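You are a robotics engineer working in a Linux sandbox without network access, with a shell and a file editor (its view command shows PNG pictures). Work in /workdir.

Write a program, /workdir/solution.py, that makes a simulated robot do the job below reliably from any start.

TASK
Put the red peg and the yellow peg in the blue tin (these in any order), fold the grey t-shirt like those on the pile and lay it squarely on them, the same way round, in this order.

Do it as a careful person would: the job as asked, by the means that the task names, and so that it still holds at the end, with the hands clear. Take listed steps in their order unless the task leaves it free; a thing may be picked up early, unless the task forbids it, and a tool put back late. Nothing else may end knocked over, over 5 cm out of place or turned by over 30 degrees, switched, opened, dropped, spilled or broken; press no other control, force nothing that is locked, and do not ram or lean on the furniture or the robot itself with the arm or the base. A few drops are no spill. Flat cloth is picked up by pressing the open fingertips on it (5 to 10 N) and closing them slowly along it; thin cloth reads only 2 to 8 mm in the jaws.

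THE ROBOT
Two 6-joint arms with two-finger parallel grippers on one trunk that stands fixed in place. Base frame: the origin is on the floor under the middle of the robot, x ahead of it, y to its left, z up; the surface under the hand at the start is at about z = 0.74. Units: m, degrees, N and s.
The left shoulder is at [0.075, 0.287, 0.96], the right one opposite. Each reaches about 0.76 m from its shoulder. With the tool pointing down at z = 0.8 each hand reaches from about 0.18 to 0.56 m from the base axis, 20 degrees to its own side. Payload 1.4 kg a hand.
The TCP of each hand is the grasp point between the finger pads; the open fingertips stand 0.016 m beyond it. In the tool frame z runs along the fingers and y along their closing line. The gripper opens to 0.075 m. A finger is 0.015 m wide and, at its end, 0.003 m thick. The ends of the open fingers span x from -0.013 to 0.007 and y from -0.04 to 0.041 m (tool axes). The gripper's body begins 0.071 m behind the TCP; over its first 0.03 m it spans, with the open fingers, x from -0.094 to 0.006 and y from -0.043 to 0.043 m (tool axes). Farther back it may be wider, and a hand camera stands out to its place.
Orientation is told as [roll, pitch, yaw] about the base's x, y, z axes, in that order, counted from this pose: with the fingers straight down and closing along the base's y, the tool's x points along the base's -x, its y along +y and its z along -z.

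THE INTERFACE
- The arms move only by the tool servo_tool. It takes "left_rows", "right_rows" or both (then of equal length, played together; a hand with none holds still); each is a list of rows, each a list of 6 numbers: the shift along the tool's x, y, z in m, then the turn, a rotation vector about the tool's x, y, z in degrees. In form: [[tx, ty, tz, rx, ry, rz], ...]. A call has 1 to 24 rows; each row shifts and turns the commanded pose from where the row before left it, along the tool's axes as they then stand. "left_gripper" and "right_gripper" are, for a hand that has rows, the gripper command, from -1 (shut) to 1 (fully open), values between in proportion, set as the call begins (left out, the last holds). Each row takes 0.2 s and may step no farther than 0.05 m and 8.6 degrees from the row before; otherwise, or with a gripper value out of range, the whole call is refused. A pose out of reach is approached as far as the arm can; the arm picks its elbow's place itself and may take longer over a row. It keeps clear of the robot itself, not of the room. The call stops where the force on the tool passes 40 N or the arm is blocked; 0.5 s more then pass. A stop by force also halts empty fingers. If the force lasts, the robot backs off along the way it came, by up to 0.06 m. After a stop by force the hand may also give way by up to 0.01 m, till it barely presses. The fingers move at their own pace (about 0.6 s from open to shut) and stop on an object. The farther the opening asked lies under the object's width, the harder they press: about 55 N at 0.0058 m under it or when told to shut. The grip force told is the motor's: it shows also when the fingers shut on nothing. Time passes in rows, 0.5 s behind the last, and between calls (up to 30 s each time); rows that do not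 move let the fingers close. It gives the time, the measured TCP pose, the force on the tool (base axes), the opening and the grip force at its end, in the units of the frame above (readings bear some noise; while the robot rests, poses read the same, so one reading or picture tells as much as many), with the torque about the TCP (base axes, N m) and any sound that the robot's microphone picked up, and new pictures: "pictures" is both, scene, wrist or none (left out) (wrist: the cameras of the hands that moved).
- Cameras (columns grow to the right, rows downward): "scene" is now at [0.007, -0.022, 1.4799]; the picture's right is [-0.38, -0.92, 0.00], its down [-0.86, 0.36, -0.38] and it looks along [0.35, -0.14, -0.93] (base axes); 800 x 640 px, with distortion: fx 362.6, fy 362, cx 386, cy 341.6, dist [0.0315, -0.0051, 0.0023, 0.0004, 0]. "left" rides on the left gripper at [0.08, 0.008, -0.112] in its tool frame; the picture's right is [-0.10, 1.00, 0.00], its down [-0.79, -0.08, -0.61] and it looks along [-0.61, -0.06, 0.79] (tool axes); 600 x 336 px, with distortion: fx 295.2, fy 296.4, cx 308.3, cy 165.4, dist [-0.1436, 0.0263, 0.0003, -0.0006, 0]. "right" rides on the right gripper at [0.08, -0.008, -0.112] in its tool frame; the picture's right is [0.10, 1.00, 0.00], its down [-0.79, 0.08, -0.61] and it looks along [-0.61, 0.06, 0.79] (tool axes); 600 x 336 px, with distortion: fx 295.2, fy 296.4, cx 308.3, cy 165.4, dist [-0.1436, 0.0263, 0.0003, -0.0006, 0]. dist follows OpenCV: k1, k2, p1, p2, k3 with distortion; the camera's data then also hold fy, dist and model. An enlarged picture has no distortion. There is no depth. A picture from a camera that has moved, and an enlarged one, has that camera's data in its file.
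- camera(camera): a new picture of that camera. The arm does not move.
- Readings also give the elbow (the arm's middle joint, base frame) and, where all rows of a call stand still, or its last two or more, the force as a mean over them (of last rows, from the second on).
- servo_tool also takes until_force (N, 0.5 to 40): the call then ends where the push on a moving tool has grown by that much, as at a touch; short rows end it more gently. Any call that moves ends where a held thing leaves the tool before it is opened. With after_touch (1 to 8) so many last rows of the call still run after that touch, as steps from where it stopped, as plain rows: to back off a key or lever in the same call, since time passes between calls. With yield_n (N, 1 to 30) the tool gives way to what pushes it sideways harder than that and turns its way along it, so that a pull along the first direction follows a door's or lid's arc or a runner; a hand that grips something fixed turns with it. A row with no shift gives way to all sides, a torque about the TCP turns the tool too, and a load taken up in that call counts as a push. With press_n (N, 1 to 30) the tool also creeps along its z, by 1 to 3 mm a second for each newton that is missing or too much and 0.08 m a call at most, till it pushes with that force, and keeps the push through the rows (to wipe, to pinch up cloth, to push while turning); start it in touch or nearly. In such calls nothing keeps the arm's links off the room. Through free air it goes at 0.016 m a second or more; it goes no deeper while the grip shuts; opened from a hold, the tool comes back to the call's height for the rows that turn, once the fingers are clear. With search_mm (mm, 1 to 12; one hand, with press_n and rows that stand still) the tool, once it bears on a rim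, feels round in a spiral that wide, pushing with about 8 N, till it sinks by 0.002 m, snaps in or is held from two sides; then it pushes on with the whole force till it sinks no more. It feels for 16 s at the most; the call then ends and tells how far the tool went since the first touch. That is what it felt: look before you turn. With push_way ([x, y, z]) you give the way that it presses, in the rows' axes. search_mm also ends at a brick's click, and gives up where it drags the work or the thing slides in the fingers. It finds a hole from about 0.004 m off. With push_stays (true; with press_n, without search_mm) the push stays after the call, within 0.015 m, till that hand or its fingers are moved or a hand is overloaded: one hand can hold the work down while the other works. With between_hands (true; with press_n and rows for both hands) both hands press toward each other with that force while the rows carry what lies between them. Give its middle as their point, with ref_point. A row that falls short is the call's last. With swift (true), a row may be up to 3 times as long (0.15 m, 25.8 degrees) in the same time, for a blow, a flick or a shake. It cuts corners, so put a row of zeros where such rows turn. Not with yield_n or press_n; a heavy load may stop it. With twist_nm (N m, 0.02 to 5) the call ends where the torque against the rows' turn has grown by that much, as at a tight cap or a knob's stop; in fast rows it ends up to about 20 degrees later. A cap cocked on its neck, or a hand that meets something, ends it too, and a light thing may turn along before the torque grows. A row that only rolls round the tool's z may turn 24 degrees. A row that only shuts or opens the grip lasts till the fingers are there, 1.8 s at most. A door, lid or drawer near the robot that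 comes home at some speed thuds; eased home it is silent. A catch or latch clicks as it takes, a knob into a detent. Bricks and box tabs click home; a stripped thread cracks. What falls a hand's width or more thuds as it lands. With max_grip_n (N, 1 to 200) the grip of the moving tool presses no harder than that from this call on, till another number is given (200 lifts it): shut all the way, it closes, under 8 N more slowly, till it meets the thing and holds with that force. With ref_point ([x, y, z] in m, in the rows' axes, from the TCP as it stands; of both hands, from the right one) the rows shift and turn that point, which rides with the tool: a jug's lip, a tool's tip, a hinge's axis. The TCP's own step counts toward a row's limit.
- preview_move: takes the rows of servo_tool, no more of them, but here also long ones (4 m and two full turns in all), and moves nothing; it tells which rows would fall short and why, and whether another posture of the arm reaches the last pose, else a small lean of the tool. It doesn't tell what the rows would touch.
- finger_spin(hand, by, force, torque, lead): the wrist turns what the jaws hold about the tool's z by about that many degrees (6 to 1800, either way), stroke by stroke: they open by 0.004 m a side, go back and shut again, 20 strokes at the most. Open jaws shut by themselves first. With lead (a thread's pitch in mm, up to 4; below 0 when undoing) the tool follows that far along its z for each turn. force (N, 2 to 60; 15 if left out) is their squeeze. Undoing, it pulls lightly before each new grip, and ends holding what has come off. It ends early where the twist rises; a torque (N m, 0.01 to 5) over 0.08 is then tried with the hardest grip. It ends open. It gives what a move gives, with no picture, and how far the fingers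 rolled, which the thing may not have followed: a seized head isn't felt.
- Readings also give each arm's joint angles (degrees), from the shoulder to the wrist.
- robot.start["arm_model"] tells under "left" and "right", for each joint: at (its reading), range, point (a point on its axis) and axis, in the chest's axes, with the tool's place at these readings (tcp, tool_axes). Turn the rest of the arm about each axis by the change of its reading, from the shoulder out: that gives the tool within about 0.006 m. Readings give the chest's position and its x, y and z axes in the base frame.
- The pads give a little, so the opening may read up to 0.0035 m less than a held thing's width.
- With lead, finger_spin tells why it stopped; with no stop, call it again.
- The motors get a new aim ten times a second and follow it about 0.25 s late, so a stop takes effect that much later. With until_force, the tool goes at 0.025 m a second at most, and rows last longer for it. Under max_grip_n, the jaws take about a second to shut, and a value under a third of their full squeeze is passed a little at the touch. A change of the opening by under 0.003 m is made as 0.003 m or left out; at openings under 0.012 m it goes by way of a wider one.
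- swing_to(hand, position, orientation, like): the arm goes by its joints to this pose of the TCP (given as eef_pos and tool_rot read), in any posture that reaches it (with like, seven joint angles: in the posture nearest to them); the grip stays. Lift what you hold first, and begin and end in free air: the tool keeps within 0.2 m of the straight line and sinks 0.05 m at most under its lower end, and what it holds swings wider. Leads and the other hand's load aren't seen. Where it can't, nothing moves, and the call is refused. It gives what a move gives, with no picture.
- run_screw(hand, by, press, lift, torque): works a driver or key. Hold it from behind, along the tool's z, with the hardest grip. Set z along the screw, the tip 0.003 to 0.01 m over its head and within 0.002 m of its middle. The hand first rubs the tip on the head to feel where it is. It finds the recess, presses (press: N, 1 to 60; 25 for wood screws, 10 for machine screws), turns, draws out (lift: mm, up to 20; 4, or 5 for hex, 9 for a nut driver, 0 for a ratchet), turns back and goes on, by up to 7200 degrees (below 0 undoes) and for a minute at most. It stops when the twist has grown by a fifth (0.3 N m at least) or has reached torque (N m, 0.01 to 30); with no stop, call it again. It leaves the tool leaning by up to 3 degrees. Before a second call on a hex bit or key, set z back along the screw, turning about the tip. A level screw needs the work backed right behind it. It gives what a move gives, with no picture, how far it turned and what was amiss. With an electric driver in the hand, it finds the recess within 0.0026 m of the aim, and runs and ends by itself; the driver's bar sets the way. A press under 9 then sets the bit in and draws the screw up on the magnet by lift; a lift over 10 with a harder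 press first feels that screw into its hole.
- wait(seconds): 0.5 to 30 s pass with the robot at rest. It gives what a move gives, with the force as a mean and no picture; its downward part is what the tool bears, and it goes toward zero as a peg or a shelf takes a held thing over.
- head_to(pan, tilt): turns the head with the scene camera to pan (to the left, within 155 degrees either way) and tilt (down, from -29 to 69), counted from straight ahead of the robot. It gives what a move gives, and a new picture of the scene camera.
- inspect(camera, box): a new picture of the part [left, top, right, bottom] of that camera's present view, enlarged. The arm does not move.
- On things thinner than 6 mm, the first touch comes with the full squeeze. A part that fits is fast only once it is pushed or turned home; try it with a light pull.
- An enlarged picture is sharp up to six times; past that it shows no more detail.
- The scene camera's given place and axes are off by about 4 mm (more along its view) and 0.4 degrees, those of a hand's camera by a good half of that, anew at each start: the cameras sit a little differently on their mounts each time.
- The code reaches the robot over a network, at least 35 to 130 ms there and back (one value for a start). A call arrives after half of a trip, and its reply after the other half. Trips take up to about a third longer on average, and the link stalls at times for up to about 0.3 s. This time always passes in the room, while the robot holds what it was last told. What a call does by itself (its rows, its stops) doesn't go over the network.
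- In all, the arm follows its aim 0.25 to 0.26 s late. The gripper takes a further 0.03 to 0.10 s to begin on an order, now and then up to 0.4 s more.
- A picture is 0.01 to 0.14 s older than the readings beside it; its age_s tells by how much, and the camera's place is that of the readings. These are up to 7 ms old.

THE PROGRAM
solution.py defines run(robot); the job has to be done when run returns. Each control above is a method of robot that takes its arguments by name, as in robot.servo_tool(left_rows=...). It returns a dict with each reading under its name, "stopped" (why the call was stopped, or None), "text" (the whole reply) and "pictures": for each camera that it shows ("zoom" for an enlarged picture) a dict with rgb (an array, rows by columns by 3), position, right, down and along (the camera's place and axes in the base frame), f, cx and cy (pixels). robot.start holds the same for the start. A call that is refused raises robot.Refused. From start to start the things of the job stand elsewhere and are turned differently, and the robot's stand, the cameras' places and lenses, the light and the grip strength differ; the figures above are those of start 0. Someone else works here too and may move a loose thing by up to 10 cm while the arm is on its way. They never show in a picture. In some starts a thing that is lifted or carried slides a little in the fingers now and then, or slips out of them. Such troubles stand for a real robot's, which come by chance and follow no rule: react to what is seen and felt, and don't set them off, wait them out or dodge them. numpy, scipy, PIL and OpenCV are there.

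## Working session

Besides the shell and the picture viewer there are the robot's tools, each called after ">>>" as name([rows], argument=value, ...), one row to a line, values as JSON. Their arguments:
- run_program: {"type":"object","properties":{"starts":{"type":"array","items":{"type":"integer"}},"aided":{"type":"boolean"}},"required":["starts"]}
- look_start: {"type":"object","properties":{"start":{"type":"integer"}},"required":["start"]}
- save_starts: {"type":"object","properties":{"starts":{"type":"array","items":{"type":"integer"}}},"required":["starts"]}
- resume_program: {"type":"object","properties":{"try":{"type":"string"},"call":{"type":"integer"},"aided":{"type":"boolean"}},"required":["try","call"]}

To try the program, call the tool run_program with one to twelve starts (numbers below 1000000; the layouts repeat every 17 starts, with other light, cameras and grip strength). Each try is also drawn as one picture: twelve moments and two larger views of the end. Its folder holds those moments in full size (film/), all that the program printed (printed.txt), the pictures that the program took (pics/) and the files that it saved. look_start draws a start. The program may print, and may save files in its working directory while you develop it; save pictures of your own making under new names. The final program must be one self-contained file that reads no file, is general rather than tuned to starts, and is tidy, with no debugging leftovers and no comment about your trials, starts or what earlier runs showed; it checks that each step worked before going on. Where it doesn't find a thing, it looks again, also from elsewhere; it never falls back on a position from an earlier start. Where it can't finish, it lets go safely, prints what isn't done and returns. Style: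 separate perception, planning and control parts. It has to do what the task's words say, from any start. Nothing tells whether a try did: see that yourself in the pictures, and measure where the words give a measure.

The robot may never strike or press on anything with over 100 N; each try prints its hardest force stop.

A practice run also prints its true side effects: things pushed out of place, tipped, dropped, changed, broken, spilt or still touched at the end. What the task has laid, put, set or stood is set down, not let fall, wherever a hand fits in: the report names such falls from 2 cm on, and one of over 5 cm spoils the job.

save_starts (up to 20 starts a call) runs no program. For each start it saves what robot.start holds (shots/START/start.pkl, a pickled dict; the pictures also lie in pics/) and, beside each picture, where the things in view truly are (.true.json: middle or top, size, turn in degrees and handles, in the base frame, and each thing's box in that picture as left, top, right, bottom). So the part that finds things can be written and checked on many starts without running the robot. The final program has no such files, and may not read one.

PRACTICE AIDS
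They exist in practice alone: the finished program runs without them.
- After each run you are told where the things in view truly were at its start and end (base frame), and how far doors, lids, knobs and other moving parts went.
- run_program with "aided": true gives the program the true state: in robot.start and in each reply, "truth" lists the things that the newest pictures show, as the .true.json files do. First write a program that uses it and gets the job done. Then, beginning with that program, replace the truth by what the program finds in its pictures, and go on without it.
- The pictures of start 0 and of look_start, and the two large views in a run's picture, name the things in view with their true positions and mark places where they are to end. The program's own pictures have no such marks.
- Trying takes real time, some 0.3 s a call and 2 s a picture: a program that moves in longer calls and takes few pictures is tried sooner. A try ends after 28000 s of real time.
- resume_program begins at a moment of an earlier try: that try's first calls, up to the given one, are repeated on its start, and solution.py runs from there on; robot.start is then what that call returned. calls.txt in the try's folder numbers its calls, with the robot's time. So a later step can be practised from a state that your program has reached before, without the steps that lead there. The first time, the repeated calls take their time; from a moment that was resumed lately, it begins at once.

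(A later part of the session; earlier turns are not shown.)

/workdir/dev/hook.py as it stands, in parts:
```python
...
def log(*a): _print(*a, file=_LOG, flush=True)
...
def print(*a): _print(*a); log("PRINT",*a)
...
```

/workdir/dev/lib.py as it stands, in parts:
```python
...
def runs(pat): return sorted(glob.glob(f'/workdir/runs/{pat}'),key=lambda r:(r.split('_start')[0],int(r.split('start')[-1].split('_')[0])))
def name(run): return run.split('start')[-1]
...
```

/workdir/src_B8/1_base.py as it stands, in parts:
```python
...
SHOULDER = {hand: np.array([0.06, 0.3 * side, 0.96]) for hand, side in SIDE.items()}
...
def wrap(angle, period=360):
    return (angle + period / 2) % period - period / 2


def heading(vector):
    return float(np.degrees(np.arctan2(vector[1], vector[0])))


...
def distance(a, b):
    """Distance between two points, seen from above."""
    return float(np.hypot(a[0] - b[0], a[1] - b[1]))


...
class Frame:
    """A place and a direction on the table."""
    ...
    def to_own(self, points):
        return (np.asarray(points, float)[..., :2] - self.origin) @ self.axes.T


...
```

>>> run_program(starts=[39,5,8,2,11,12,7,1,3,13,10,16], aided=true)

```text
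start 39: the program ran to its end; ended at 70 s after 53 calls; force stops 0; side effects: none; picture: runs/051_start39/film.png
truly, at the start (base frame, m): red peg middle [0.237, 0.036, 0.748], turned -25.0 degrees; peg tin top [0.586, 0.18, 0.744], turned -97.0 degrees; yellow peg middle [0.376, 0.063, 0.748], turned -90.0 degrees; grey t-shirt middle [0.444, -0.18, 0.742], its own corners (two of the hem, then the upper outer ends) [[0.184, -0.362, 0.742], [0.184, 0.002, 0.743], [0.571, 0.095, 0.743], [0.571, -0.455, 0.743]], the middle of its top edge [0.668, -0.18, 0.742], 100% lying open; hessian middle [0.332, 0.334, 0.759], its own corners [[0.314, 0.443, 0.743], [0.346, 0.346, 0.743], [0.417, 0.236, 0.743], [0.229, 0.319, 0.743]], 35% lying open; blue tin middle [0.586, 0.18, 0.757], turned -97.0 degrees; short fence middle [0.53, 0.37, 0.758], turned -90.0 degrees; short fence middle [0.58, 0.37, 0.758], turned -90.0 degrees
truly, at the end (base frame, m): red peg middle [0.579, 0.199, 0.752], turned -8.0 degrees; peg tin top [0.586, 0.18, 0.744], turned -97.0 degrees; yellow peg middle [0.587, 0.168, 0.752], turned -8.0 degrees; grey t-shirt middle [0.444, -0.18, 0.742], its own corners (two of the hem, then the upper outer ends) [[0.184, -0.362, 0.742], [0.184, 0.002, 0.742], [0.571, 0.095, 0.742], [0.571, -0.455, 0.742]], the middle of its top edge [0.668, -0.18, 0.742], 100% lying open; hessian middle [0.332, 0.334, 0.759], its own corners [[0.314, 0.443, 0.743], [0.346, 0.346, 0.743], [0.417, 0.236, 0.743], [0.229, 0.319, 0.743]], 35% lying open; short fence middle [0.53, 0.37, 0.758], turned -90.0 degrees; folded grey t-shirt middle [0.39, -0.578, 0.771], turned -89.0 degrees; folded grey t-shirt middle [0.4, -0.586, 0.75], turned -92.0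 degrees; long fence middle [0.495, 0.635, 0.759], turned -90.0 degrees; short fence middle [0.58, 0.37, 0.758], turned -90.0 degrees; long fence middle [0.545, 0.635, 0.758], turned -90.0 degrees

start 5: the program ran to its end; ended at 61 s after 49 calls; force stops 0; side effects: none; picture: runs/051_start5/film.png
truly, at the start (base frame, m): red peg middle [0.237, 0.036, 0.748], turned -25.0 degrees; peg tin top [0.586, 0.18, 0.744], turned -97.0 degrees; yellow peg middle [0.376, 0.063, 0.748], turned -90.0 degrees; grey t-shirt middle [0.444, -0.18, 0.742], its own corners (two of the hem, then the upper outer ends) [[0.184, -0.362, 0.742], [0.184, 0.002, 0.743], [0.571, 0.095, 0.743], [0.571, -0.455, 0.743]], the middle of its top edge [0.668, -0.18, 0.742], 100% lying open; hessian middle [0.332, 0.334, 0.759], its own corners [[0.314, 0.443, 0.743], [0.346, 0.346, 0.743], [0.417, 0.236, 0.743], [0.229, 0.319, 0.743]], 35% lying open; blue tin middle [0.586, 0.18, 0.757], turned -97.0 degrees; short fence middle [0.53, 0.37, 0.758], turned -90.0 degrees; short fence middle [0.58, 0.37, 0.758], turned -90.0 degrees; folded grey t-shirt middle [0.39, -0.578, 0.771], turned -89.0 degrees
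truly, at the end (base frame, m): red peg middle [0.587, 0.188, 0.752], turned -22.0 degrees; peg tin top [0.58, 0.181, 0.744], turned -96.0 degrees; yellow peg middle [0.581, 0.154, 0.752], turned -20.0 degrees; grey t-shirt middle [0.444, -0.18, 0.742], its own corners (two of the hem, then the upper outer ends) [[0.184, -0.362, 0.742], [0.184, 0.002, 0.743], [0.571, 0.095, 0.743], [0.571, -0.455, 0.743]], the middle of its top edge [0.668, -0.18, 0.742], 100% lying open; hessian middle [0.332, 0.334, 0.759], its own corners [[0.314, 0.443, 0.743], [0.346, 0.346, 0.743], [0.417, 0.236, 0.743], [0.229, 0.319, 0.743]], 35% lying open; short fence middle [0.53, 0.37, 0.758], turned -90.0 degrees; folded grey t-shirt middle [0.39, -0.578, 0.771], turned -89.0 degrees; folded grey t-shirt middle [0.4, -0.586, 0.75], turned -92.0 degrees; long fence middle [0.495, 0.635, 0.759], turned -90.0 degrees; short fence middle [0.58, 0.37, 0.758], turned -90.0 degrees; long fence middle [0.545, 0.635, 0.758], turned -90.0 degrees

start 8: the program ran to its end; ended at 67 s after 53 calls; force stops 0; side effects: red peg was let fall 4 cm into its place; picture: runs/051_start8/film.png
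truly, at the start (base frame, m): red peg middle [0.429, 0.123, 0.748], turned -99.0 degrees; peg tin top [0.797, 0.155, 0.744], turned -57.0 degrees; yellow peg middle [0.501, 0.135, 0.748], turned -89.0 degrees; grey t-shirt middle [0.544, -0.13, 0.742], its own corners (two of the hem, then the upper outer ends) [[0.284, -0.312, 0.742], [0.284, 0.052, 0.743], [0.671, 0.145, 0.743], [0.671, -0.405, 0.743]], the middle of its top edge [0.768, -0.13, 0.742], 100% lying open; hessian middle [0.432, 0.384, 0.759], its own corners [[0.414, 0.493, 0.743], [0.446, 0.396, 0.743], [0.517, 0.286, 0.743], [0.329, 0.369, 0.743]], 35% lying open
truly, at the end (base frame, m): red peg middle [0.799, 0.154, 0.752], turned -15.0 degrees; peg tin top [0.797, 0.155, 0.744], turned -57.0 degrees; yellow peg middle [0.774, 0.139, 0.752], turned -41.0 degrees; grey t-shirt middle [0.544, -0.13, 0.742], its own corners (two of the hem, then the upper outer ends) [[0.284, -0.312, 0.742], [0.284, 0.052, 0.743], [0.671, 0.145, 0.743], [0.671, -0.405, 0.743]], the middle of its top edge [0.768, -0.13, 0.742], 100% lying open; hessian middle [0.432, 0.384, 0.759], its own corners [[0.414, 0.493, 0.743], [0.446, 0.396, 0.743], [0.517, 0.286, 0.743], [0.329, 0.369, 0.743]], 35% lying open; folded grey t-shirt middle [0.411, -0.484, 0.771], turned -96.0 degrees; folded grey t-shirt middle [0.419, -0.498, 0.75], turned -98.0 degrees

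start 2: the program ran to its end; ended at 62 s after 50 calls; force stops 0; side effects: none; picture: runs/051_start2/film.png
truly, at the start (base frame, m): red peg middle [0.373, 0.106, 0.748], turned -114.0 degrees; peg tin top [0.744, 0.129, 0.744], turned -102.0 degrees; yellow peg middle [0.466, 0.129, 0.748], turned -73.0 degrees; grey t-shirt middle [0.494, -0.13, 0.742], its own corners (two of the hem, then the upper outer ends) [[0.234, -0.312, 0.742], [0.234, 0.052, 0.743], [0.621, 0.145, 0.743], [0.621, -0.405, 0.743]], the middle of its top edge [0.718, -0.13, 0.742], 100% lying open; hessian middle [0.382, 0.384, 0.759], its own corners [[0.364, 0.493, 0.743], [0.396, 0.396, 0.743], [0.467, 0.286, 0.743], [0.279, 0.369, 0.743]], 35% lying open; folded grey t-shirt middle [0.404, -0.501, 0.771], turned -93.0 degrees
truly, at the end (base frame, m): red peg middle [0.76, 0.147, 0.752], turned -12.0 degrees; peg tin top [0.744, 0.128, 0.744], turned -102.0 degrees; yellow peg middle [0.743, 0.119, 0.752], turned -12.0 degrees; grey t-shirt middle [0.494, -0.13, 0.742], its own corners (two of the hem, then the upper outer ends) [[0.234, -0.312, 0.742], [0.234, 0.052, 0.743], [0.621, 0.145, 0.743], [0.621, -0.405, 0.743]], the middle of its top edge [0.718, -0.13, 0.742], 100% lying open; hessian middle [0.382, 0.384, 0.759], its own corners [[0.364, 0.493, 0.743], [0.396, 0.396, 0.743], [0.467, 0.286, 0.743], [0.279, 0.369, 0.743]], 35% lying open; folded grey t-shirt middle [0.404, -0.501, 0.771], turned -93.0 degrees; folded grey t-shirt middle [0.413, -0.512, 0.75], turned -96.0 degrees; short fence middle [0.58, 0.42, 0.758], turned -90.0 degrees; short fence middle [0.63, 0.42, 0.758], turned -90.0 degrees

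start 11: the program ran to its end; ended at 94 s after 88 calls; force stops 0; side effects: red peg was let fall 3 cm into its place; picture: runs/051_start11/film.png
truly, at the start (base frame, m): red peg middle [0.355, 0.135, 0.748], turned -117.0 degrees; peg tin top [0.729, 0.19, 0.744], turned -74.0 degrees; yellow peg middle [0.467, 0.122, 0.748], turned -110.0 degrees; grey t-shirt middle [0.494, -0.13, 0.742], its own corners (two of the hem, then the upper outer ends) [[0.234, -0.312, 0.742], [0.234, 0.052, 0.743], [0.621, 0.145, 0.743], [0.621, -0.405, 0.743]], the middle of its top edge [0.718, -0.13, 0.742], 100% lying open; hessian middle [0.382, 0.384, 0.759], its own corners [[0.364, 0.493, 0.743], [0.396, 0.396, 0.743], [0.467, 0.286, 0.743], [0.279, 0.369, 0.743]], 35% lying open; short fence middle [0.58, 0.42, 0.758], turned -90.0 degrees; blue tin middle [0.729, 0.19, 0.757], turned -74.0 degrees; short fence middle [0.63, 0.42, 0.758], turned -90.0 degrees
truly, at the end (base frame, m): red peg middle [0.735, 0.216, 0.752], turned -157.0 degrees; peg tin top [0.729, 0.19, 0.744], turned -74.0 degrees; yellow peg middle [0.751, 0.189, 0.768], turned 9.0 degrees; grey t-shirt middle [0.494, -0.13, 0.742], its own corners (two of the hem, then the upper outer ends) [[0.234, -0.312, 0.742], [0.234, 0.052, 0.743], [0.621, 0.145, 0.743], [0.621, -0.405, 0.743]], the middle of its top edge [0.718, -0.13, 0.742], 100% lying open; hessian middle [0.382, 0.384, 0.759], its own corners [[0.364, 0.493, 0.743], [0.396, 0.396, 0.743], [0.467, 0.286, 0.743], [0.279, 0.369, 0.743]], 35% lying open; folded grey t-shirt middle [0.38, -0.502, 0.771], turned -96.0 degrees; folded grey t-shirt middle [0.389, -0.516, 0.75], turned -99.0 degrees; short fence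 middle [0.58, 0.42, 0.758], turned -90.0 degrees
While trying to put the yellow peg in the tin: the yellow peg was not found.
While trying to put the yellow peg in the tin: the yellow peg was not found.
While trying to put the yellow peg in the tin: the yellow peg was not found.
While trying to put the yellow peg in the tin: the yellow peg was not found.
While trying to put the yellow peg in the tin: the yellow peg was not found.
GAVE UP put the yellow peg in the tin

start 12: the program ran to its end; ended at 62 s after 49 calls; force stops 0; side effects: none; picture: runs/051_start12/film.png
truly, at the start (base frame, m): red peg middle [0.316, 0.176, 0.748], turned -164.0 degrees; peg tin top [0.668, 0.206, 0.744], turned -114.0 degrees; yellow peg middle [0.539, 0.223, 0.748], turned -51.0 degrees; grey t-shirt middle [0.444, -0.13, 0.742], its own corners (two of the hem, then the upper outer ends) [[0.184, -0.312, 0.742], [0.184, 0.052, 0.743], [0.571, 0.145, 0.743], [0.571, -0.405, 0.743]], the middle of its top edge [0.668, -0.13, 0.742], 100% lying open; hessian middle [0.332, 0.384, 0.759], its own corners [[0.314, 0.493, 0.743], [0.346, 0.396, 0.743], [0.417, 0.286, 0.743], [0.229, 0.369, 0.743]], 35% lying open; long fence middle [0.495, 0.685, 0.759], turned -90.0 degrees; long fence middle [0.545, 0.685, 0.758], turned -90.0 degrees; short fence middle [0.53, 0.42, 0.758], turned -90.0 degrees; short fence middle [0.58, 0.42, 0.758], turned -90.0 degrees
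truly, at the end (base frame, m): red peg middle [0.676, 0.228, 0.752], turned 157.0 degrees; peg tin top [0.668, 0.206, 0.744], turned -114.0 degrees; yellow peg middle [0.666, 0.192, 0.752], turned -26.0 degrees; grey t-shirt middle [0.444, -0.13, 0.742], its own corners (two of the hem, then the upper outer ends) [[0.184, -0.312, 0.742], [0.184, 0.052, 0.743], [0.571, 0.145, 0.743], [0.571, -0.405, 0.743]], the middle of its top edge [0.668, -0.13, 0.742], 100% lying open; hessian middle [0.332, 0.384, 0.759], its own corners [[0.314, 0.493, 0.743], [0.346, 0.396, 0.743], [0.417, 0.286, 0.743], [0.229, 0.369, 0.743]], 35% lying open; folded grey t-shirt middle [0.341, -0.513, 0.771], turned -79.0 degrees; folded grey t-shirt middle [0.355, -0.512, 0.75], turned -82.0 degrees; short fence middle [0.53, 0.42, 0.758], turned -90.0 degrees; short fence middle [0.58, 0.42, 0.758], turned -90.0 degrees; long fence middle [0.495, 0.685, 0.759], turned -90.0 degrees

start 7: the program ran to its end; ended at 69 s after 52 calls; force stops 0; side effects: none; picture: runs/051_start7/film.png
truly, at the start (base frame, m): red peg middle [0.335, 0.014, 0.748], turned -121.0 degrees; peg tin top [0.688, 0.079, 0.744], turned -115.0 degrees; yellow peg middle [0.402, 0.022, 0.748], turned -86.0 degrees; grey t-shirt middle [0.444, -0.23, 0.742], its own corners (two of the hem, then the upper outer ends) [[0.184, -0.412, 0.742], [0.184, -0.048, 0.743], [0.571, 0.045, 0.743], [0.571, -0.505, 0.743]], the middle of its top edge [0.668, -0.23, 0.742], 100% lying open; long fence middle [0.495, 0.585, 0.759], turned -90.0 degrees; hessian middle [0.332, 0.284, 0.759], its own corners [[0.314, 0.393, 0.743], [0.346, 0.296, 0.743], [0.417, 0.186, 0.743], [0.229, 0.269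, 0.743]], 35% lying open; long fence middle [0.545, 0.585, 0.758], turned -90.0 degrees; short fence middle [0.53, 0.32, 0.758], turned -90.0 degrees; short fence middle [0.58, 0.32, 0.758], turned -90.0 degrees; casting frame leaflet middle [0.734, 0.505, 0.873], turned -90.0 degrees; folded grey t-shirt middle [0.359, -0.607, 0.771], turned -99.0 degrees; folded grey t-shirt middle [0.367, -0.623, 0.75], turned -101.0 degrees
truly, at the end (base frame, m): red peg middle [0.692, 0.093, 0.752], turned -22.0 degrees; peg tin top [0.687, 0.079, 0.744], turned -116.0 degrees; yellow peg middle [0.677, 0.07, 0.752], turned -27.0 degrees; grey t-shirt middle [0.444, -0.23, 0.742], its own corners (two of the hem, then the upper outer ends) [[0.184, -0.412, 0.742], [0.184, -0.048, 0.743], [0.571, 0.045, 0.743], [0.571, -0.505, 0.743]], the middle of its top edge [0.668, -0.23, 0.742], 100% lying open; hessian middle [0.332, 0.284, 0.759], its own corners [[0.314, 0.393, 0.743], [0.346, 0.296, 0.743], [0.417, 0.186, 0.743], [0.229, 0.269, 0.743]], 35% lying open; folded grey t-shirt middle [0.359, -0.607, 0.771], turned -99.0 degrees; folded grey t-shirt middle [0.367, -0.623, 0.75], turned -101.0 degrees; short fence middle [0.53, 0.32, 0.758], turned -90.0 degrees; long fence middle [0.495, 0.585, 0.759], turned -90.0 degrees; long fence middle [0.545, 0.585, 0.758], turned -90.0 degrees; short fence middle [0.58, 0.32, 0.758], turned -90.0 degrees

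start 1: the program ran to its end; ended at 65 s after 51 calls; force stops 0; side effects: none; picture: runs/051_start1/film.png
truly, at the start (base frame, m): red peg middle [0.329, 0.105, 0.748], turned 145.0 degrees; peg tin top [0.618, 0.217, 0.744], turned -102.0 degrees; yellow peg middle [0.476, 0.113, 0.748], turned -65.0 degrees; grey t-shirt middle [0.494, -0.13, 0.742], its own corners (two of the hem, then the upper outer ends) [[0.234, -0.312, 0.742], [0.234, 0.052, 0.743], [0.621, 0.145, 0.743], [0.621, -0.405, 0.743]], the middle of its top edge [0.718, -0.13, 0.742], 100% lying open; hessian middle [0.382, 0.384, 0.759], its own corners [[0.364, 0.493, 0.743], [0.396, 0.396, 0.743], [0.467, 0.286, 0.743], [0.279, 0.369, 0.743]], 35% lying open; long fence middle [0.545, 0.685, 0.759], turned -90.0 degrees; short fence middle [0.58, 0.42, 0.758], turned -90.0 degrees; long fence middle [0.595, 0.685, 0.758], turned -90.0 degrees; short fence middle [0.63, 0.42, 0.758], turned -90.0 degrees
truly, at the end (base frame, m): red peg middle [0.606, 0.231, 0.767], turned 165.0 degrees; peg tin top [0.618, 0.217, 0.744], turned -102.0 degrees; yellow peg middle [0.622, 0.194, 0.752], turned -14.0 degrees; grey t-shirt middle [0.494, -0.13, 0.742], its own corners (two of the hem, then the upper outer ends) [[0.234, -0.312, 0.742], [0.234, 0.052, 0.743], [0.621, 0.145, 0.743], [0.621, -0.405, 0.743]], the middle of its top edge [0.718, -0.13, 0.742], 100% lying open; hessian middle [0.382, 0.384, 0.759], its own corners [[0.364, 0.493, 0.743], [0.396, 0.396, 0.743], [0.467, 0.286, 0.743], [0.279, 0.369, 0.743]], 35% lying open; folded grey t-shirt middle [0.389, -0.505, 0.771], turned -81.0 degrees; folded grey t-shirt middle [0.403, -0.504, 0.75],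 turned -83.0 degrees; short fence middle [0.58, 0.42, 0.758], turned -90.0 degrees

start 3: the program ran to its end; ended at 64 s after 50 calls; force stops 0; side effects: none; picture: runs/051_start3/film.png
truly, at the start (base frame, m): red peg middle [0.313, 0.151, 0.748], turned -85.0 degrees; peg tin top [0.655, 0.287, 0.744], turned -95.0 degrees; yellow peg middle [0.406, 0.149, 0.748], turned -92.0 degrees; grey t-shirt middle [0.444, -0.08, 0.742], its own corners (two of the hem, then the upper outer ends) [[0.184, -0.262, 0.742], [0.184, 0.102, 0.743], [0.571, 0.195, 0.743], [0.571, -0.355, 0.743]], the middle of its top edge [0.668, -0.08, 0.742], 100% lying open; hessian middle [0.332, 0.434, 0.759], its own corners [[0.314, 0.543, 0.743], [0.346, 0.446, 0.743], [0.417, 0.336, 0.743], [0.229, 0.419, 0.743]], 35% lying open; short fence middle [0.53, 0.47, 0.758], turned -90.0 degrees; blue tin middle [0.655, 0.287, 0.757], turned -95.0 degrees; short fence middle [0.58, 0.47, 0.758], turned -90.0 degrees
truly, at the end (base frame, m): red peg middle [0.666, 0.31, 0.752], turned 3.0 degrees; peg tin top [0.662, 0.286, 0.744], turned -93.0 degrees; yellow peg middle [0.672, 0.275, 0.752], turned -14.0 degrees; grey t-shirt middle [0.444, -0.08, 0.742], its own corners (two of the hem, then the upper outer ends) [[0.184, -0.262, 0.742], [0.184, 0.102, 0.743], [0.571, 0.195, 0.743], [0.571, -0.355, 0.743]], the middle of its top edge [0.668, -0.08, 0.742], 100% lying open; hessian middle [0.332, 0.434, 0.759], its own corners [[0.314, 0.543, 0.743], [0.346, 0.446, 0.743], [0.417, 0.336, 0.743], [0.229, 0.419, 0.743]], 35% lying open; folded grey t-shirt middle [0.34, -0.455, 0.771], turned -88.0 degrees; folded grey t-shirt middle [0.349,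 -0.461, 0.75], turned -91.0 degrees; short fence middle [0.53, 0.47, 0.758], turned -90.0 degrees; short fence middle [0.58, 0.47, 0.758], turned -90.0 degrees

start 13: the program ran to its end; ended at 67 s after 49 calls; force stops 0; side effects: red peg was let fall 3 cm into its place; picture: runs/051_start13/film.png
truly, at the start (base frame, m): red peg middle [0.319, 0.139, 0.748], turned -24.0 degrees; peg tin top [0.698, 0.186, 0.744], turned -85.0 degrees; yellow peg middle [0.423, 0.103, 0.748], turned -78.0 degrees; grey t-shirt middle [0.494, -0.13, 0.742], its own corners (two of the hem, then the upper outer ends) [[0.234, -0.312, 0.742], [0.234, 0.052, 0.743], [0.621, 0.145, 0.743], [0.621, -0.405, 0.743]], the middle of its top edge [0.718, -0.13, 0.742], 100% lying open; hessian middle [0.382, 0.384, 0.759], its own corners [[0.364, 0.493, 0.743], [0.396, 0.396, 0.743], [0.467, 0.286, 0.743], [0.279, 0.369, 0.743]], 35% lying open; long fence middle [0.545, 0.685, 0.759], turned -90.0 degrees; short fence middle [0.58, 0.42, 0.758], turned -90.0 degrees; long fence middle [0.595, 0.685, 0.758], turned -90.0 degrees; short fence middle [0.63, 0.42, 0.758], turned -90.0 degrees
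truly, at the end (base frame, m): red peg middle [0.693, 0.21, 0.752], turned 1.0 degrees; peg tin top [0.698, 0.186, 0.744], turned -85.0 degrees; yellow peg middle [0.696, 0.178, 0.752], turned 5.0 degrees; grey t-shirt middle [0.494, -0.13, 0.742], its own corners (two of the hem, then the upper outer ends) [[0.234, -0.312, 0.742], [0.234, 0.052, 0.743], [0.621, 0.145, 0.743], [0.621, -0.405, 0.743]], the middle of its top edge [0.718, -0.13, 0.742], 100% lying open; hessian middle [0.382, 0.384, 0.759], its own corners [[0.364, 0.493, 0.743], [0.396, 0.396, 0.743], [0.467, 0.286, 0.743], [0.279, 0.369, 0.743]], 35% lying open; folded grey t-shirt middle [0.419, -0.514, 0.771], turned -91.0 degrees; short fence middle [0.58, 0.42, 0.758], turned -90.0 degrees; folded grey t-shirt middle [0.428, -0.524, 0.75], turned -94.0 degrees

start 10: the program ran to its end; ended at 64 s after 49 calls; force stops 0; side effects: none; picture: runs/051_start10/film.png
truly, at the start (base frame, m): red peg middle [0.286, 0.092, 0.748], turned 147.0 degrees; peg tin top [0.635, 0.219, 0.744], turned -109.0 degrees; yellow peg middle [0.377, 0.097, 0.748], turned -95.0 degrees; grey t-shirt middle [0.444, -0.13, 0.742], its own corners (two of the hem, then the upper outer ends) [[0.184, -0.312, 0.742], [0.184, 0.052, 0.743], [0.571, 0.145, 0.743], [0.571, -0.405, 0.743]], the middle of its top edge [0.668, -0.13, 0.742], 100% lying open; hessian middle [0.332, 0.384, 0.759], its own corners [[0.314, 0.493, 0.743], [0.346, 0.396, 0.743], [0.417, 0.286, 0.743], [0.229, 0.369, 0.743]], 35% lying open; blue tin middle [0.635, 0.219, 0.757], turned -109.0 degrees; folded grey t-shirt middle [0.322, -0.505, 0.771], turned -80.0 degrees; short fence middle [0.53, 0.42, 0.758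], turned -90.0 degrees
truly, at the end (base frame, m): red peg middle [0.657, 0.229, 0.752], turned 162.0 degrees; peg tin top [0.64, 0.217, 0.744], turned -109.0 degrees; yellow peg middle [0.638, 0.208, 0.752], turned -18.0 degrees; grey t-shirt middle [0.444, -0.13, 0.742], its own corners (two of the hem, then the upper outer ends) [[0.184, -0.312, 0.742], [0.184, 0.052, 0.743], [0.571, 0.145, 0.743], [0.571, -0.405, 0.743]], the middle of its top edge [0.668, -0.13, 0.742], 100% lying open; hessian middle [0.332, 0.384, 0.759], its own corners [[0.314, 0.493, 0.743], [0.346, 0.396, 0.743], [0.417, 0.286, 0.743], [0.229, 0.369, 0.743]], 35% lying open; folded grey t-shirt middle [0.322, -0.505, 0.771], turned -80.0 degrees; folded grey t-shirt middle [0.336, -0.504, 0.75], turned -83.0 degrees; short fence middle [0.53, 0.42, 0.758], turned -90.0 degrees; short fence middle [0.58, 0.42, 0.758], turned -90.0 degrees; long fence middle [0.495, 0.685, 0.759], turned -90.0 degrees

start 16: the program ran to its end; ended at 61 s after 49 calls; force stops 0; side effects: none; picture: runs/051_start16/film.png
truly, at the start (base frame, m): red peg middle [0.305, 0.068, 0.748], turned -100.0 degrees; peg tin top [0.618, 0.17, 0.744], turned -74.0 degrees; yellow peg middle [0.429, 0.077, 0.748], turned -94.0 degrees; grey t-shirt middle [0.444, -0.18, 0.742], its own corners (two of the hem, then the upper outer ends) [[0.184, -0.362, 0.742], [0.184, 0.002, 0.743], [0.571, 0.095, 0.743], [0.571, -0.455, 0.743]], the middle of its top edge [0.668, -0.18, 0.742], 100% lying open; hessian middle [0.332, 0.334, 0.759], its own corners [[0.314, 0.443, 0.743], [0.346, 0.346, 0.743], [0.417, 0.236, 0.743], [0.229, 0.319, 0.743]], 35% lying open; blue tin middle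 [0.618, 0.17, 0.757], turned -74.0 degrees
truly, at the end (base frame, m): red peg middle [0.616, 0.189, 0.752], turned 16.0 degrees; peg tin top [0.618, 0.17, 0.744], turned -74.0 degrees; yellow peg middle [0.629, 0.164, 0.752], turned 15.0 degrees; grey t-shirt middle [0.444, -0.18, 0.742], its own corners (two of the hem, then the upper outer ends) [[0.184, -0.362, 0.742], [0.184, 0.002, 0.743], [0.571, 0.095, 0.743], [0.571, -0.455, 0.743]], the middle of its top edge [0.668, -0.18, 0.742], 100% lying open; hessian middle [0.332, 0.334, 0.759], its own corners [[0.314, 0.443, 0.743], [0.346, 0.346, 0.743], [0.417, 0.236, 0.743], [0.229, 0.319, 0.743]], 35% lying open; short fence middle [0.53, 0.37, 0.758], turned -90.0 degrees; folded grey t-shirt middle [0.383, -0.576, 0.771], turned -83.0 degrees; folded grey t-shirt middle [0.397, -0.578, 0.75], turned -86.0 degrees; short fence middle [0.58, 0.37, 0.758], turned -90.0 degrees; long fence middle [0.495, 0.635, 0.759], turned -90.0 degrees; long fence middle [0.545, 0.635, 0.758], turned -90.0 degrees
```

```bash
cd /workdir && grep -m3 '^PEG' runs/051_start11/log.txt | cut -c1-900; cat > dev/pegs.py <<'E'
exec(open('/workdir/dev/lib.py').read())
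for r in runs(sys.argv[1]):
    col='red peg'
    for l in open(r+'/log.txt'):
        if l.startswith('== 1'): col='yellow peg'
        if 'peg_in_hand' in l: slid=l.split(':')[1].strip()[:7]
        if not l.startswith('PEG'): continue
        d=eval(l[4:]); T={t['name']:t for t in d['truth']}
        if 'peg tin' in T: tin=T['peg tin']
        if col not in T: print(name(r),col[0],d['name'],'no truth'); continue
        p=np.array(T[col]['centre']); tt=np.array(tin.get('top') or tin['centre'])
        F=Frame(np.zeros(2),d['read'][3])
        bel=F.to_own(np.array(d['mid'][:2])-d['tin'][:2]); tru=F.to_own(p[:2]-tt[:2]); goal=F.to_own(np.array(d['gmid'][:2])-d['tin'][:2])
        print(f"{name(r):>3} {col[0]} {d['name']:8s} far {distance(tt,SHOULDER['left']):.2f} goal {np.round(goal*1000)} read {np.round(bel*1000)} true {np.round(tru*1000)} err {np.round((tru-bel)*1000)} z {d['gmid'][2]:.3f} {d['mid'][2]:.3f} {p[2]:.3f} tilt {d['read'][4]:.0f} pegpitch {np.degrees(np.arcsin(d['along'][2])):.0f} T {T[col].get('tilt')} yawerr {wrap(T[col]['yaw']-heading(d['along']),180):.0f} vs tin {wrap(T[col]['yaw']-tin['yaw']-90,90):.0f}",'slid '+slid if d['name']=='taken' else '')
E
python dev/pegs.py '051_start*'
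```

```text
PEG {'name': 'taken', 'read': (0.6127, 0.1634, 0.8219, 16.6, 43.2, 0.4), 'goal': (0.6148, 0.1606, 0.81, 16.2, 43.0, 0.0), 'tin': (0.7348, 0.1955, 15.74), 'mid': [0.6215, 0.1662, 0.8313], 'along': [0.9447, 0.2909, 0.1513], 'gmid': [0.6236, 0.1634, 0.8193], 'held': [-0.0114, 0.0002, 0.0205], 'haxes': [[-0.8241, 0.0049, 0.5664], [0.0, 1.0, -0.0087], [-0.5664, -0.0072, -0.8241]], 'truth': [{'name': 'red peg', 'centre': [0.614, 0.165, 0.835], 'size': [0.076, 0.02, 0.016], 'yaw': -165.0, 'tilt': 10, 'foot_top_z': [0.82, 0.85]}, {'name': 'peg tin', 'top': [0.729, 0.19, 0.744], 'size': [0.094, 0.104], 'yaw': -74.0}, {'name': 'yellow peg', 'centre': [0.467, 0.122, 0.748], 'size': [0.076, 0.02, 0.016], 'yaw': -110.0, 'tilt': 0, 'foot_top_z': [0.74, 0.756]}]}
PEG {'name': 'above', 'read': (0.7346, 0.209, 0.8101, 18.4, 50.0, -2.0), 'goal': (0.7252, 0.2138, 0.7536, 17.0, 48.0, 0.0), 'tin': (0.7449, 0.2033, 19.03), 'mid': [0.7448, 0.2124, 0.8218], 'along': [0.9189, 0.2901, 0.2674], 'gmid': [0.7355, 0.2171, 0.7647], 'held': [-0.013, 0.0002, 0.0216], 'haxes': [[-0.8241, 0.0049, 0.5664], [0.0, 1.0, -0.0087], [-0.5664, -0.0072, -0.8241]], 'truth': [{'name': 'red peg', 'centre': [0.734, 0.212, 0.822], 'size': [0.076, 0.02, 0.016], 'yaw': -165.0, 'tilt': 16, 'foot_top_z': [0.803, 0.841]}, {'name': 'peg tin', 'top': [0.729, 0.19, 0.744], 'size': [0.094, 0.104], 'yaw': -74.0}, {'name': 'yellow peg', 'centre': [0.467, 0.122, 0.748], 'size': [0.076, 0.02, 0.016], 'yaw': -110.0, 'tilt': 0, 'foot_top_z': [0.74, 0.756]}]}
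PEG {'name': 'release', 'read': (0.7253, 0.2147, 0.7642, 16.7, 48.0, 0.0), 'goal': (0.7252, 0.2138, 0.7536, 17.0, 48.0, 0.0), 'tin': (0.7449, 0.2033, 19.03), 'mid': [0.7356, 0.218, 0.7753], 'along': [0.9299, 0.2842, 0.2335], 'gmid': [0.7355, 0.2171, 0.7647], 'held': [-0.013, 0.0002, 0.0216], 'haxes': [[-0.8241, 0.0049, 0.5664], [0.0, 1.0, -0.0087], [-0.5664, -0.0072, -0.8241]], 'truth': [{'name': 'red peg', 'centre': [0.728, 0.214, 0.78], 'size': [0.076, 0.02, 0.016], 'yaw': -166.0, 'tilt': 15, 'foot_top_z': [0.762, 0.798]}, {'name': 'peg tin', 'top': [0.729, 0.19, 0.744], 'size': [0.094, 0.104], 'yaw': -74.0}, {'name': 'yellow peg', 'centre': [0.467, 0.122, 0.748], 'size': [0.076, 0.02, 0.016], 'yaw': -110.0, 'tilt': 0, 'foot_top_z': [0.74, 0.756]}]}
  1 r taken    far 0.56 goal [-61.  -1.] read [-59.  -2.] true [-71.   6.] err [-13.   7.] z 0.817 0.825 0.825 tilt 16 pegpitch -3 T 4 yawerr 6 vs tin 4 slid -0.0001
  1 r above    far 0.56 goal [-5. 16.] read [-1. 18.] true [-6. 14.] err [-6. -4.] z 0.757 0.802 0.800 tilt 21 pegpitch 2 T 2 yawerr 6 vs tin 1 
  1 r release  far 0.56 goal [-5. 16.] read [-12.  14.] true [-17.   9.] err [-5. -5.] z 0.757 0.767 0.767 tilt 19 pegpitch 0 T 25 yawerr 4 vs tin -3 
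  1 y taken    far 0.56 goal [-61.  -1.] read [-59.  -2.] true [-72.   6.] err [-13.   8.] z 0.816 0.822 0.817 tilt 15 pegpitch -3 T 4 yawerr 5 vs tin 3 slid -0.0214
  1 y above    far 0.56 goal [ -5. -16.] read [ -4. -14.] true [ 12. -18.] err [16. -4.] z 0.760 0.809 0.803 tilt 24 pegpitch 6 T 5 yawerr 6 vs tin 0 
  1 y release  far 0.56 goal [ -5. -16.] read [ -7. -17.] true [ 11. -20.] err [18. -4.] z 0.760 0.765 0.760 tilt 24 pegpitch 5 T 5 yawerr 5 vs tin -2 
  2 r taken    far 0.71 goal [-111.   -1.] read [-113.   -1.] true [-97.   6.] err [17.  7.] z 0.822 0.834 0.821 tilt 49 pegpitch 13 T 8 yawerr -2 vs tin -5 slid -0.0009
  2 r above    far 0.71 goal [-5. 16.] read [-2. 18.] true [18. 21.] err [20.  3.] z 0.768 0.820 0.804 tilt 55 pegpitch 19 T 14 yawerr -2 vs tin 0 
  2 r release  far 0.71 goal [-5. 16.] read [-6. 16.] true [15. 22.] err [21.  5.] z 0.768 0.775 0.761 tilt 54 pegpitch 17 T 12 yawerr -3 vs tin 0 
  2 y taken    far 0.71 goal [-111.   -2.] read [-112.   -6.] true [-105.    3.] err [7. 9.] z 0.822 0.830 0.819 tilt 48 pegpitch 12 T 9 yawerr -3 vs tin -6 slid None
  2 y above    far 0.71 goal [ -5. -16.] read [  1. -15.] true [ 0. -8.] err [-0.  7.] z 0.766 0.821 0.803 tilt 54 pegpitch 17 T 14 yawerr -3 vs tin -1 
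  2 y release  far 0.71 goal [ -5. -16.] read [ -6. -15.] true [-4. -9.] err [2. 6.] z 0.766 0.775 0.762 tilt 52 pegpitch 15 T 12 yawerr -3 vs tin 0 
  3 r taken    far 0.60 goal [-84.  -1.] read [-84.   0.] true [-84.   4.] err [0. 4.] z 0.816 0.827 0.823 tilt 26 pegpitch 3 T 3 yawerr -0 vs tin -2 slid -0.0054
  3 r above    far 0.60 goal [-5. 16.] read [-0. 16.] true [-14.  19.] err [-14.   2.] z 0.760 0.813 0.784 tilt 29 pegpitch 6 T 2 yawerr -1 vs tin 3 
  3 r release  far 0.60 goal [-5. 16.] read [-0. 17.] true [ 4. 19.] err [4. 2.] z 0.760 0.771 0.772 tilt 29 pegpitch 6 T 18 yawerr -2 vs tin 3 
  3 y taken    far 0.60 goal [-83.  -2.] read [-80.  -5.] true [-78.  -2.] err [2. 3.] z 0.817 0.828 0.823 tilt 26 pegpitch 4 T 3 yawerr -1 vs tin -3 slid -0.0214
  3 y above    far 0.60 goal [ -5. -16.] read [  1. -13.] true [ 9. -5.] err [8. 8.] z 0.762 0.813 0.790 tilt 34 pegpitch 11 T 8 yawerr -0 vs tin 4 
  3 y release  far 0.60 goal [ -5. -16.] read [ -3. -17.] true [13. -8.] err [16.  9.] z 0.762 0.777 0.774 tilt 32 pegpitch 10 T 10 yawerr -1 vs tin 2 
  5 r taken    far 0.54 goal [-50.   0.] read [-47.  -0.] true [-57.  11.] err [-10.  11.] z 0.818 0.828 0.823 tilt 12 pegpitch 12 T 11 yawerr -1 vs tin -1 slid -0.0072
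  5 r above    far 0.54 goal [-5. 16.] read [ 1. 15.] true [-17.  14.] err [-19.  -1.] z 0.766 0.815 0.791 tilt 17 pegpitch 18 T 13 yawerr -1 vs tin -2 
  5 r release  far 0.53 goal [-5. 16.] read [-3. 16.] true [ 2. 14.] err [ 4. -2.] z 0.766 0.778 0.772 tilt 16 pegpitch 17 T 16 yawerr -1 vs tin -4 
  5 y taken    far 0.53 goal [-52.  -0.] read [-52.   1.] true [-58.  11.] err [-6. 10.] z 0.816 0.825 0.823 tilt 11 pegpitch -3 T 6 yawerr 1 vs tin -1 slid -0.0195
  5 y above    far 0.53 goal [ -5. -16.] read [  0. -16.] true [-3. -7.] err [-3.  9.] z 0.758 0.806 0.784 tilt 19 pegpitch 5 T 2 yawerr -1 vs tin 2 
  5 y release  far 0.53 goal [ -5. -16.] read [ -9. -15.] true [  5. -10.] err [14.  5.] z 0.758 0.769 0.767 tilt 17 pegpitch 2 T 1 yawerr -1 vs tin 2 
  7 r taken    far 0.67 goal [-118.   -1.] read [-118.   -2.] true [-127.   -4.] err [-9. -2.] z 0.819 0.825 0.827 tilt 37 pegpitch 5 T 5 yawerr -0 vs tin 0 slid None
  7 r above    far 0.67 goal [-5. 16.] read [ 1. 21.] true [ 2. 22.] err [1. 1.] z 0.764 0.813 0.813 tilt 45 pegpitch 13 T 13 yawerr -0 vs tin -3 
  7 r release  far 0.67 goal [-5. 16.] read [-7. 14.] true [-5. 18.] err [1. 4.] z 0.764 0.771 0.772 tilt 44 pegpitch 12 T 12 yawerr 1 vs tin -4 
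  7 y taken    far 0.67 goal [-119.   -2.] read [-122.   -5.] true [-130.   -7.] err [-9. -2.] z 0.818 0.822 0.823 tilt 37 pegpitch 4 T 5 yawerr 4 vs tin 3 slid 0.00161
  7 y above    far 0.67 goal [ -5. -16.] read [ 1. -9.] true [-0. -6.] err [-2.  4.] z 0.762 0.815 0.812 tilt 44 pegpitch 12 T 11 yawerr 4 vs tin 0 
  7 y release  far 0.66 goal [ -5. -16.] read [ -6. -17.] true [ -5. -11.] err [1. 6.] z 0.762 0.767 0.767 tilt 42 pegpitch 9 T 9 yawerr 4 vs tin 0 
  8 r taken    far 0.75 goal [-108.   -1.] read [-106.   -2.] true [-120.    5.] err [-14.   7.] z 0.828 0.846 0.832 tilt 61 pegpitch 25 T 27 yawerr 3 vs tin -21 slid None
  8 r above    far 0.75 goal [-13.   5.] read [-12.  10.] true [-18.   4.] err [-6. -7.] z 0.796 0.825 0.800 tilt 65 pegpitch 28 T 28 yawerr 4 vs tin -28 
  8 r release  far 0.75 goal [-13.   4.] read [-15.   2.] true [-18.  -5.] err [-3. -7.] z 0.796 0.809 0.792 tilt 64 pegpitch 27 T 28 yawerr 4 vs tin -31 
  8 y taken    far 0.75 goal [-106.   -4.] read [-107.   -5.] true [-127.   -0.] err [-20.   5.] z 0.827 0.838 0.822 tilt 57 pegpitch 21 T 22 yawerr 2 vs tin -43 slid None
  8 y above    far 0.75 goal [-9. -4.] read [-3.  2.] true [-14.  -8.] err [-11. -10.] z 0.796 0.833 0.799 tilt 66 pegpitch 30 T 29 yawerr 2 vs tin 44 
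  8 y release  far 0.75 goal [-9. -4.] read [-14.  -5.] true [-21. -14.] err [-7. -8.] z 0.796 0.799 0.777 tilt 62 pegpitch 26 T 27 yawerr 2 vs tin 42 
 10 r taken    far 0.58 goal [-72.   1.] read [-72.   5.] true [-72.  -1.] err [-0. -6.] z 0.818 0.831 0.831 tilt 22 pegpitch 11 T 11 yawerr -0 vs tin 1 slid -0.0019
 10 r above    far 0.58 goal [-5. 16.] read [ 1. 16.] true [ 6. 16.] err [6. 0.] z 0.766 0.817 0.817 tilt 27 pegpitch 16 T 16 yawerr -1 vs tin 0 
 10 r release  far 0.58 goal [-5. 16.] read [-7. 15.] true [ 0. 16.] err [7. 1.] z 0.766 0.776 0.776 tilt 26 pegpitch 15 T 15 yawerr -1 vs tin 0 
 10 y taken    far 0.58 goal [-66.  -0.] read [-64.  -2.] true [-64. -11.] err [ 0. -9.] z 0.818 0.829 0.828 tilt 19 pegpitch -1 T 2 yawerr -1 vs tin -1 slid -0.0215
 10 y above    far 0.58 goal [ -5. -16.] read [ -2. -13.] true [22. -8.] err [25.  6.] z 0.761 0.811 0.812 tilt 28 pegpitch 8 T 9 yawerr -0 vs tin 1 
 10 y release  far 0.59 goal [ -5. -16.] read [ -3. -15.] true [ 19. -10.] err [22.  5.] z 0.761 0.771 0.776 tilt 29 pegpitch 8 T 11 yawerr -1 vs tin 0 
 11 r taken    far 0.68 goal [-116.    1.] read [-117.    4.] true [-117.    9.] err [-0.  5.] z 0.819 0.831 0.835 tilt 43 pegpitch 9 T 10 yawerr -2 vs tin -1 slid 0.00187
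 11 r above    far 0.68 goal [-5. 16.] read [3. 9.] true [12. 19.] err [ 9. 11.] z 0.765 0.822 0.822 tilt 50 pegpitch 16 T 16 yawerr -3 vs tin -1 
 11 r release  far 0.68 goal [-5. 16.] read [-5. 17.] true [ 6. 23.] err [11.  7.] z 0.765 0.775 0.780 tilt 48 pegpitch 14 T 15 yawerr -3 vs tin -2 
 11 y taken    far 0.68 goal [-117.    0.] read [-115.   -2.] true [-111.    2.] err [4. 4.] z 0.822 0.834 0.833 tilt 49 pegpitch 15 T 16 yawerr -4 vs tin -4 slid -0.0114
 11 y above    far 0.68 goal [ -6. -16.] read [ -6. -15.] true [21. -9.] err [27.  6.] z 0.771 0.822 0.825 tilt 58 pegpitch 24 T 25 yawerr -4 vs tin -1 
 11 y release  far 0.68 goal [ -5. -16.] read [ -4. -14.] true [23. -7.] err [27.  8.] z 0.771 0.785 0.789 tilt 58 pegpitch 24 T 25 yawerr -4 vs tin -3 
 12 r taken    far 0.62 goal [-85.   1.] read [-85.   2.] true [-98.  -5.] err [-14.  -7.] z 0.816 0.827 0.827 tilt 25 pegpitch 7 T 6 yawerr -2 vs tin -1 slid -0.0025
 12 r above    far 0.62 goal [-5. 16.] read [-3. 16.] true [13. 22.] err [16.  5.] z 0.766 0.817 0.838 tilt 34 pegpitch 15 T 17 yawerr -1 vs tin -2 
 12 r release  far 0.62 goal [-5. 16.] read [-4. 16.] true [ 2. 16.] err [ 6. -0.] z 0.766 0.777 0.776 tilt 34 pegpitch 15 T 14 yawerr -2 vs tin -1 
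 12 y taken    far 0.62 goal [-78.  -1.] read [-76.  -2.] true [-89. -12.] err [-13.  -9.] z 0.817 0.825 0.821 tilt 24 pegpitch 1 T 3 yawerr -3 vs tin -4 slid -0.0036
 12 y above    far 0.62 goal [ -5. -16.] read [ -5. -12.] true [  0. -11.] err [5. 2.] z 0.762 0.813 0.808 tilt 32 pegpitch 10 T 10 yawerr -4 vs tin -3 
 12 y release  far 0.62 goal [ -5. -16.] read [ -4. -16.] true [  4. -14.] err [8. 3.] z 0.762 0.771 0.769 tilt 32 pegpitch 10 T 11 yawerr -3 vs tin -3 
 13 r taken    far 0.65 goal [-108.   -0.] read [-107.   -1.] true [-107.    7.] err [-0.  8.] z 0.819 0.830 0.830 tilt 33 pegpitch 17 T 16 yawerr -5 vs tin -4 slid 0.00158
 13 r above    far 0.65 goal [-5. 16.] read [-3. 19.] true [ 1. 26.] err [4. 7.] z 0.769 0.823 0.822 tilt 39 pegpitch 22 T 22 yawerr -5 vs tin -3 
 13 r release  far 0.65 goal [-5. 16.] read [-4. 16.] true [ 0. 24.] err [5. 8.] z 0.769 0.781 0.781 tilt 38 pegpitch 21 T 21 yawerr -4 vs tin -3 
 13 y taken    far 0.65 goal [-119.   -1.] read [-117.   -2.] true [-118.    7.] err [-1.  9.] z 0.818 0.829 0.829 tilt 36 pegpitch 7 T 9 yawerr -2 vs tin -2 slid 0.00190
 13 y above    far 0.65 goal [ -5. -16.] read [ -3. -15.] true [-1. -9.] err [1. 6.] z 0.764 0.815 0.813 tilt 41 pegpitch 13 T 13 yawerr -3 vs tin -1 
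 13 y release  far 0.65 goal [ -5. -16.] read [ -6. -15.] true [-1. -7.] err [5. 8.] z 0.764 0.771 0.771 tilt 40 pegpitch 12 T 13 yawerr -3 vs tin -2 
 16 r taken    far 0.57 goal [-59.  -0.] read [-57.  -1.] true [-73.   5.] err [-16.   6.] z 0.816 0.829 0.826 tilt 15 pegpitch -3 T 4 yawerr -2 vs tin -2 slid -9.3241
 16 r above    far 0.57 goal [-5. 16.] read [-6. 16.] true [-21.  20.] err [-15.   4.] z 0.758 0.810 0.798 tilt 22 pegpitch 4 T 1 yawerr -2 vs tin 0 
 16 r release  far 0.57 goal [-5. 16.] read [-6. 18.] true [-15.  19.] err [-9.  1.] z 0.758 0.768 0.769 tilt 22 pegpitch 3 T 21 yawerr -1 vs tin -1 
 16 y taken    far 0.57 goal [-66.  -1.] read [-66.  -5.] true [-84.  -0.] err [-18.   5.] z 0.817 0.827 0.822 tilt 20 pegpitch 1 T 1 yawerr -2 vs tin -3 slid -0.0230
 16 y above    far 0.57 goal [ -6. -16.] read [ -1. -19.] true [-5. -3.] err [-4. 16.] z 0.764 0.815 0.784 tilt 31 pegpitch 13 T 7 yawerr -2 vs tin 0 
 16 y release  far 0.57 goal [ -5. -16.] read [ -5. -15.] true [  8. -10.] err [12.  5.] z 0.764 0.768 0.764 tilt 30 pegpitch 11 T 9 yawerr -1 vs tin -1 
 39 r taken    far 0.54 goal [-46.   1.] read [-44.   4.] true [-61.  15.] err [-17.  11.] z 0.818 0.828 0.824 tilt 10 pegpitch 10 T 9 yawerr -2 vs tin -2 slid -0.0034
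 39 r above    far 0.54 goal [-5. 16.] read [-4. 14.] true [-16.  15.] err [-12.   0.] z 0.766 0.814 0.800 tilt 16 pegpitch 17 T 14 yawerr -3 vs tin -4 
 39 r release  far 0.54 goal [-5. 16.] read [-10.  16.] true [-15.  15.] err [-6. -1.] z 0.766 0.773 0.776 tilt 15 pegpitch 15 T 10 yawerr -1 vs tin -3 
 39 y taken    far 0.54 goal [-50.  -0.] read [-50.   0.] true [-68.   9.] err [-18.   9.] z 0.817 0.823 0.821 tilt 11 pegpitch -3 T 5 yawerr -0 vs tin -1 slid -0.0175
 39 y above    far 0.54 goal [ -5. -16.] read [ -4. -16.] true [  4. -11.] err [8. 6.] z 0.760 0.808 0.801 tilt 20 pegpitch 6 T 4 yawerr 0 vs tin -1 
 39 y release  far 0.54 goal [ -5. -16.] read [ -8. -15.] true [  1. -10.] err [10.  5.] z 0.760 0.761 0.755 tilt 19 pegpitch 5 T 4 yawerr 1 vs tin 0 
```

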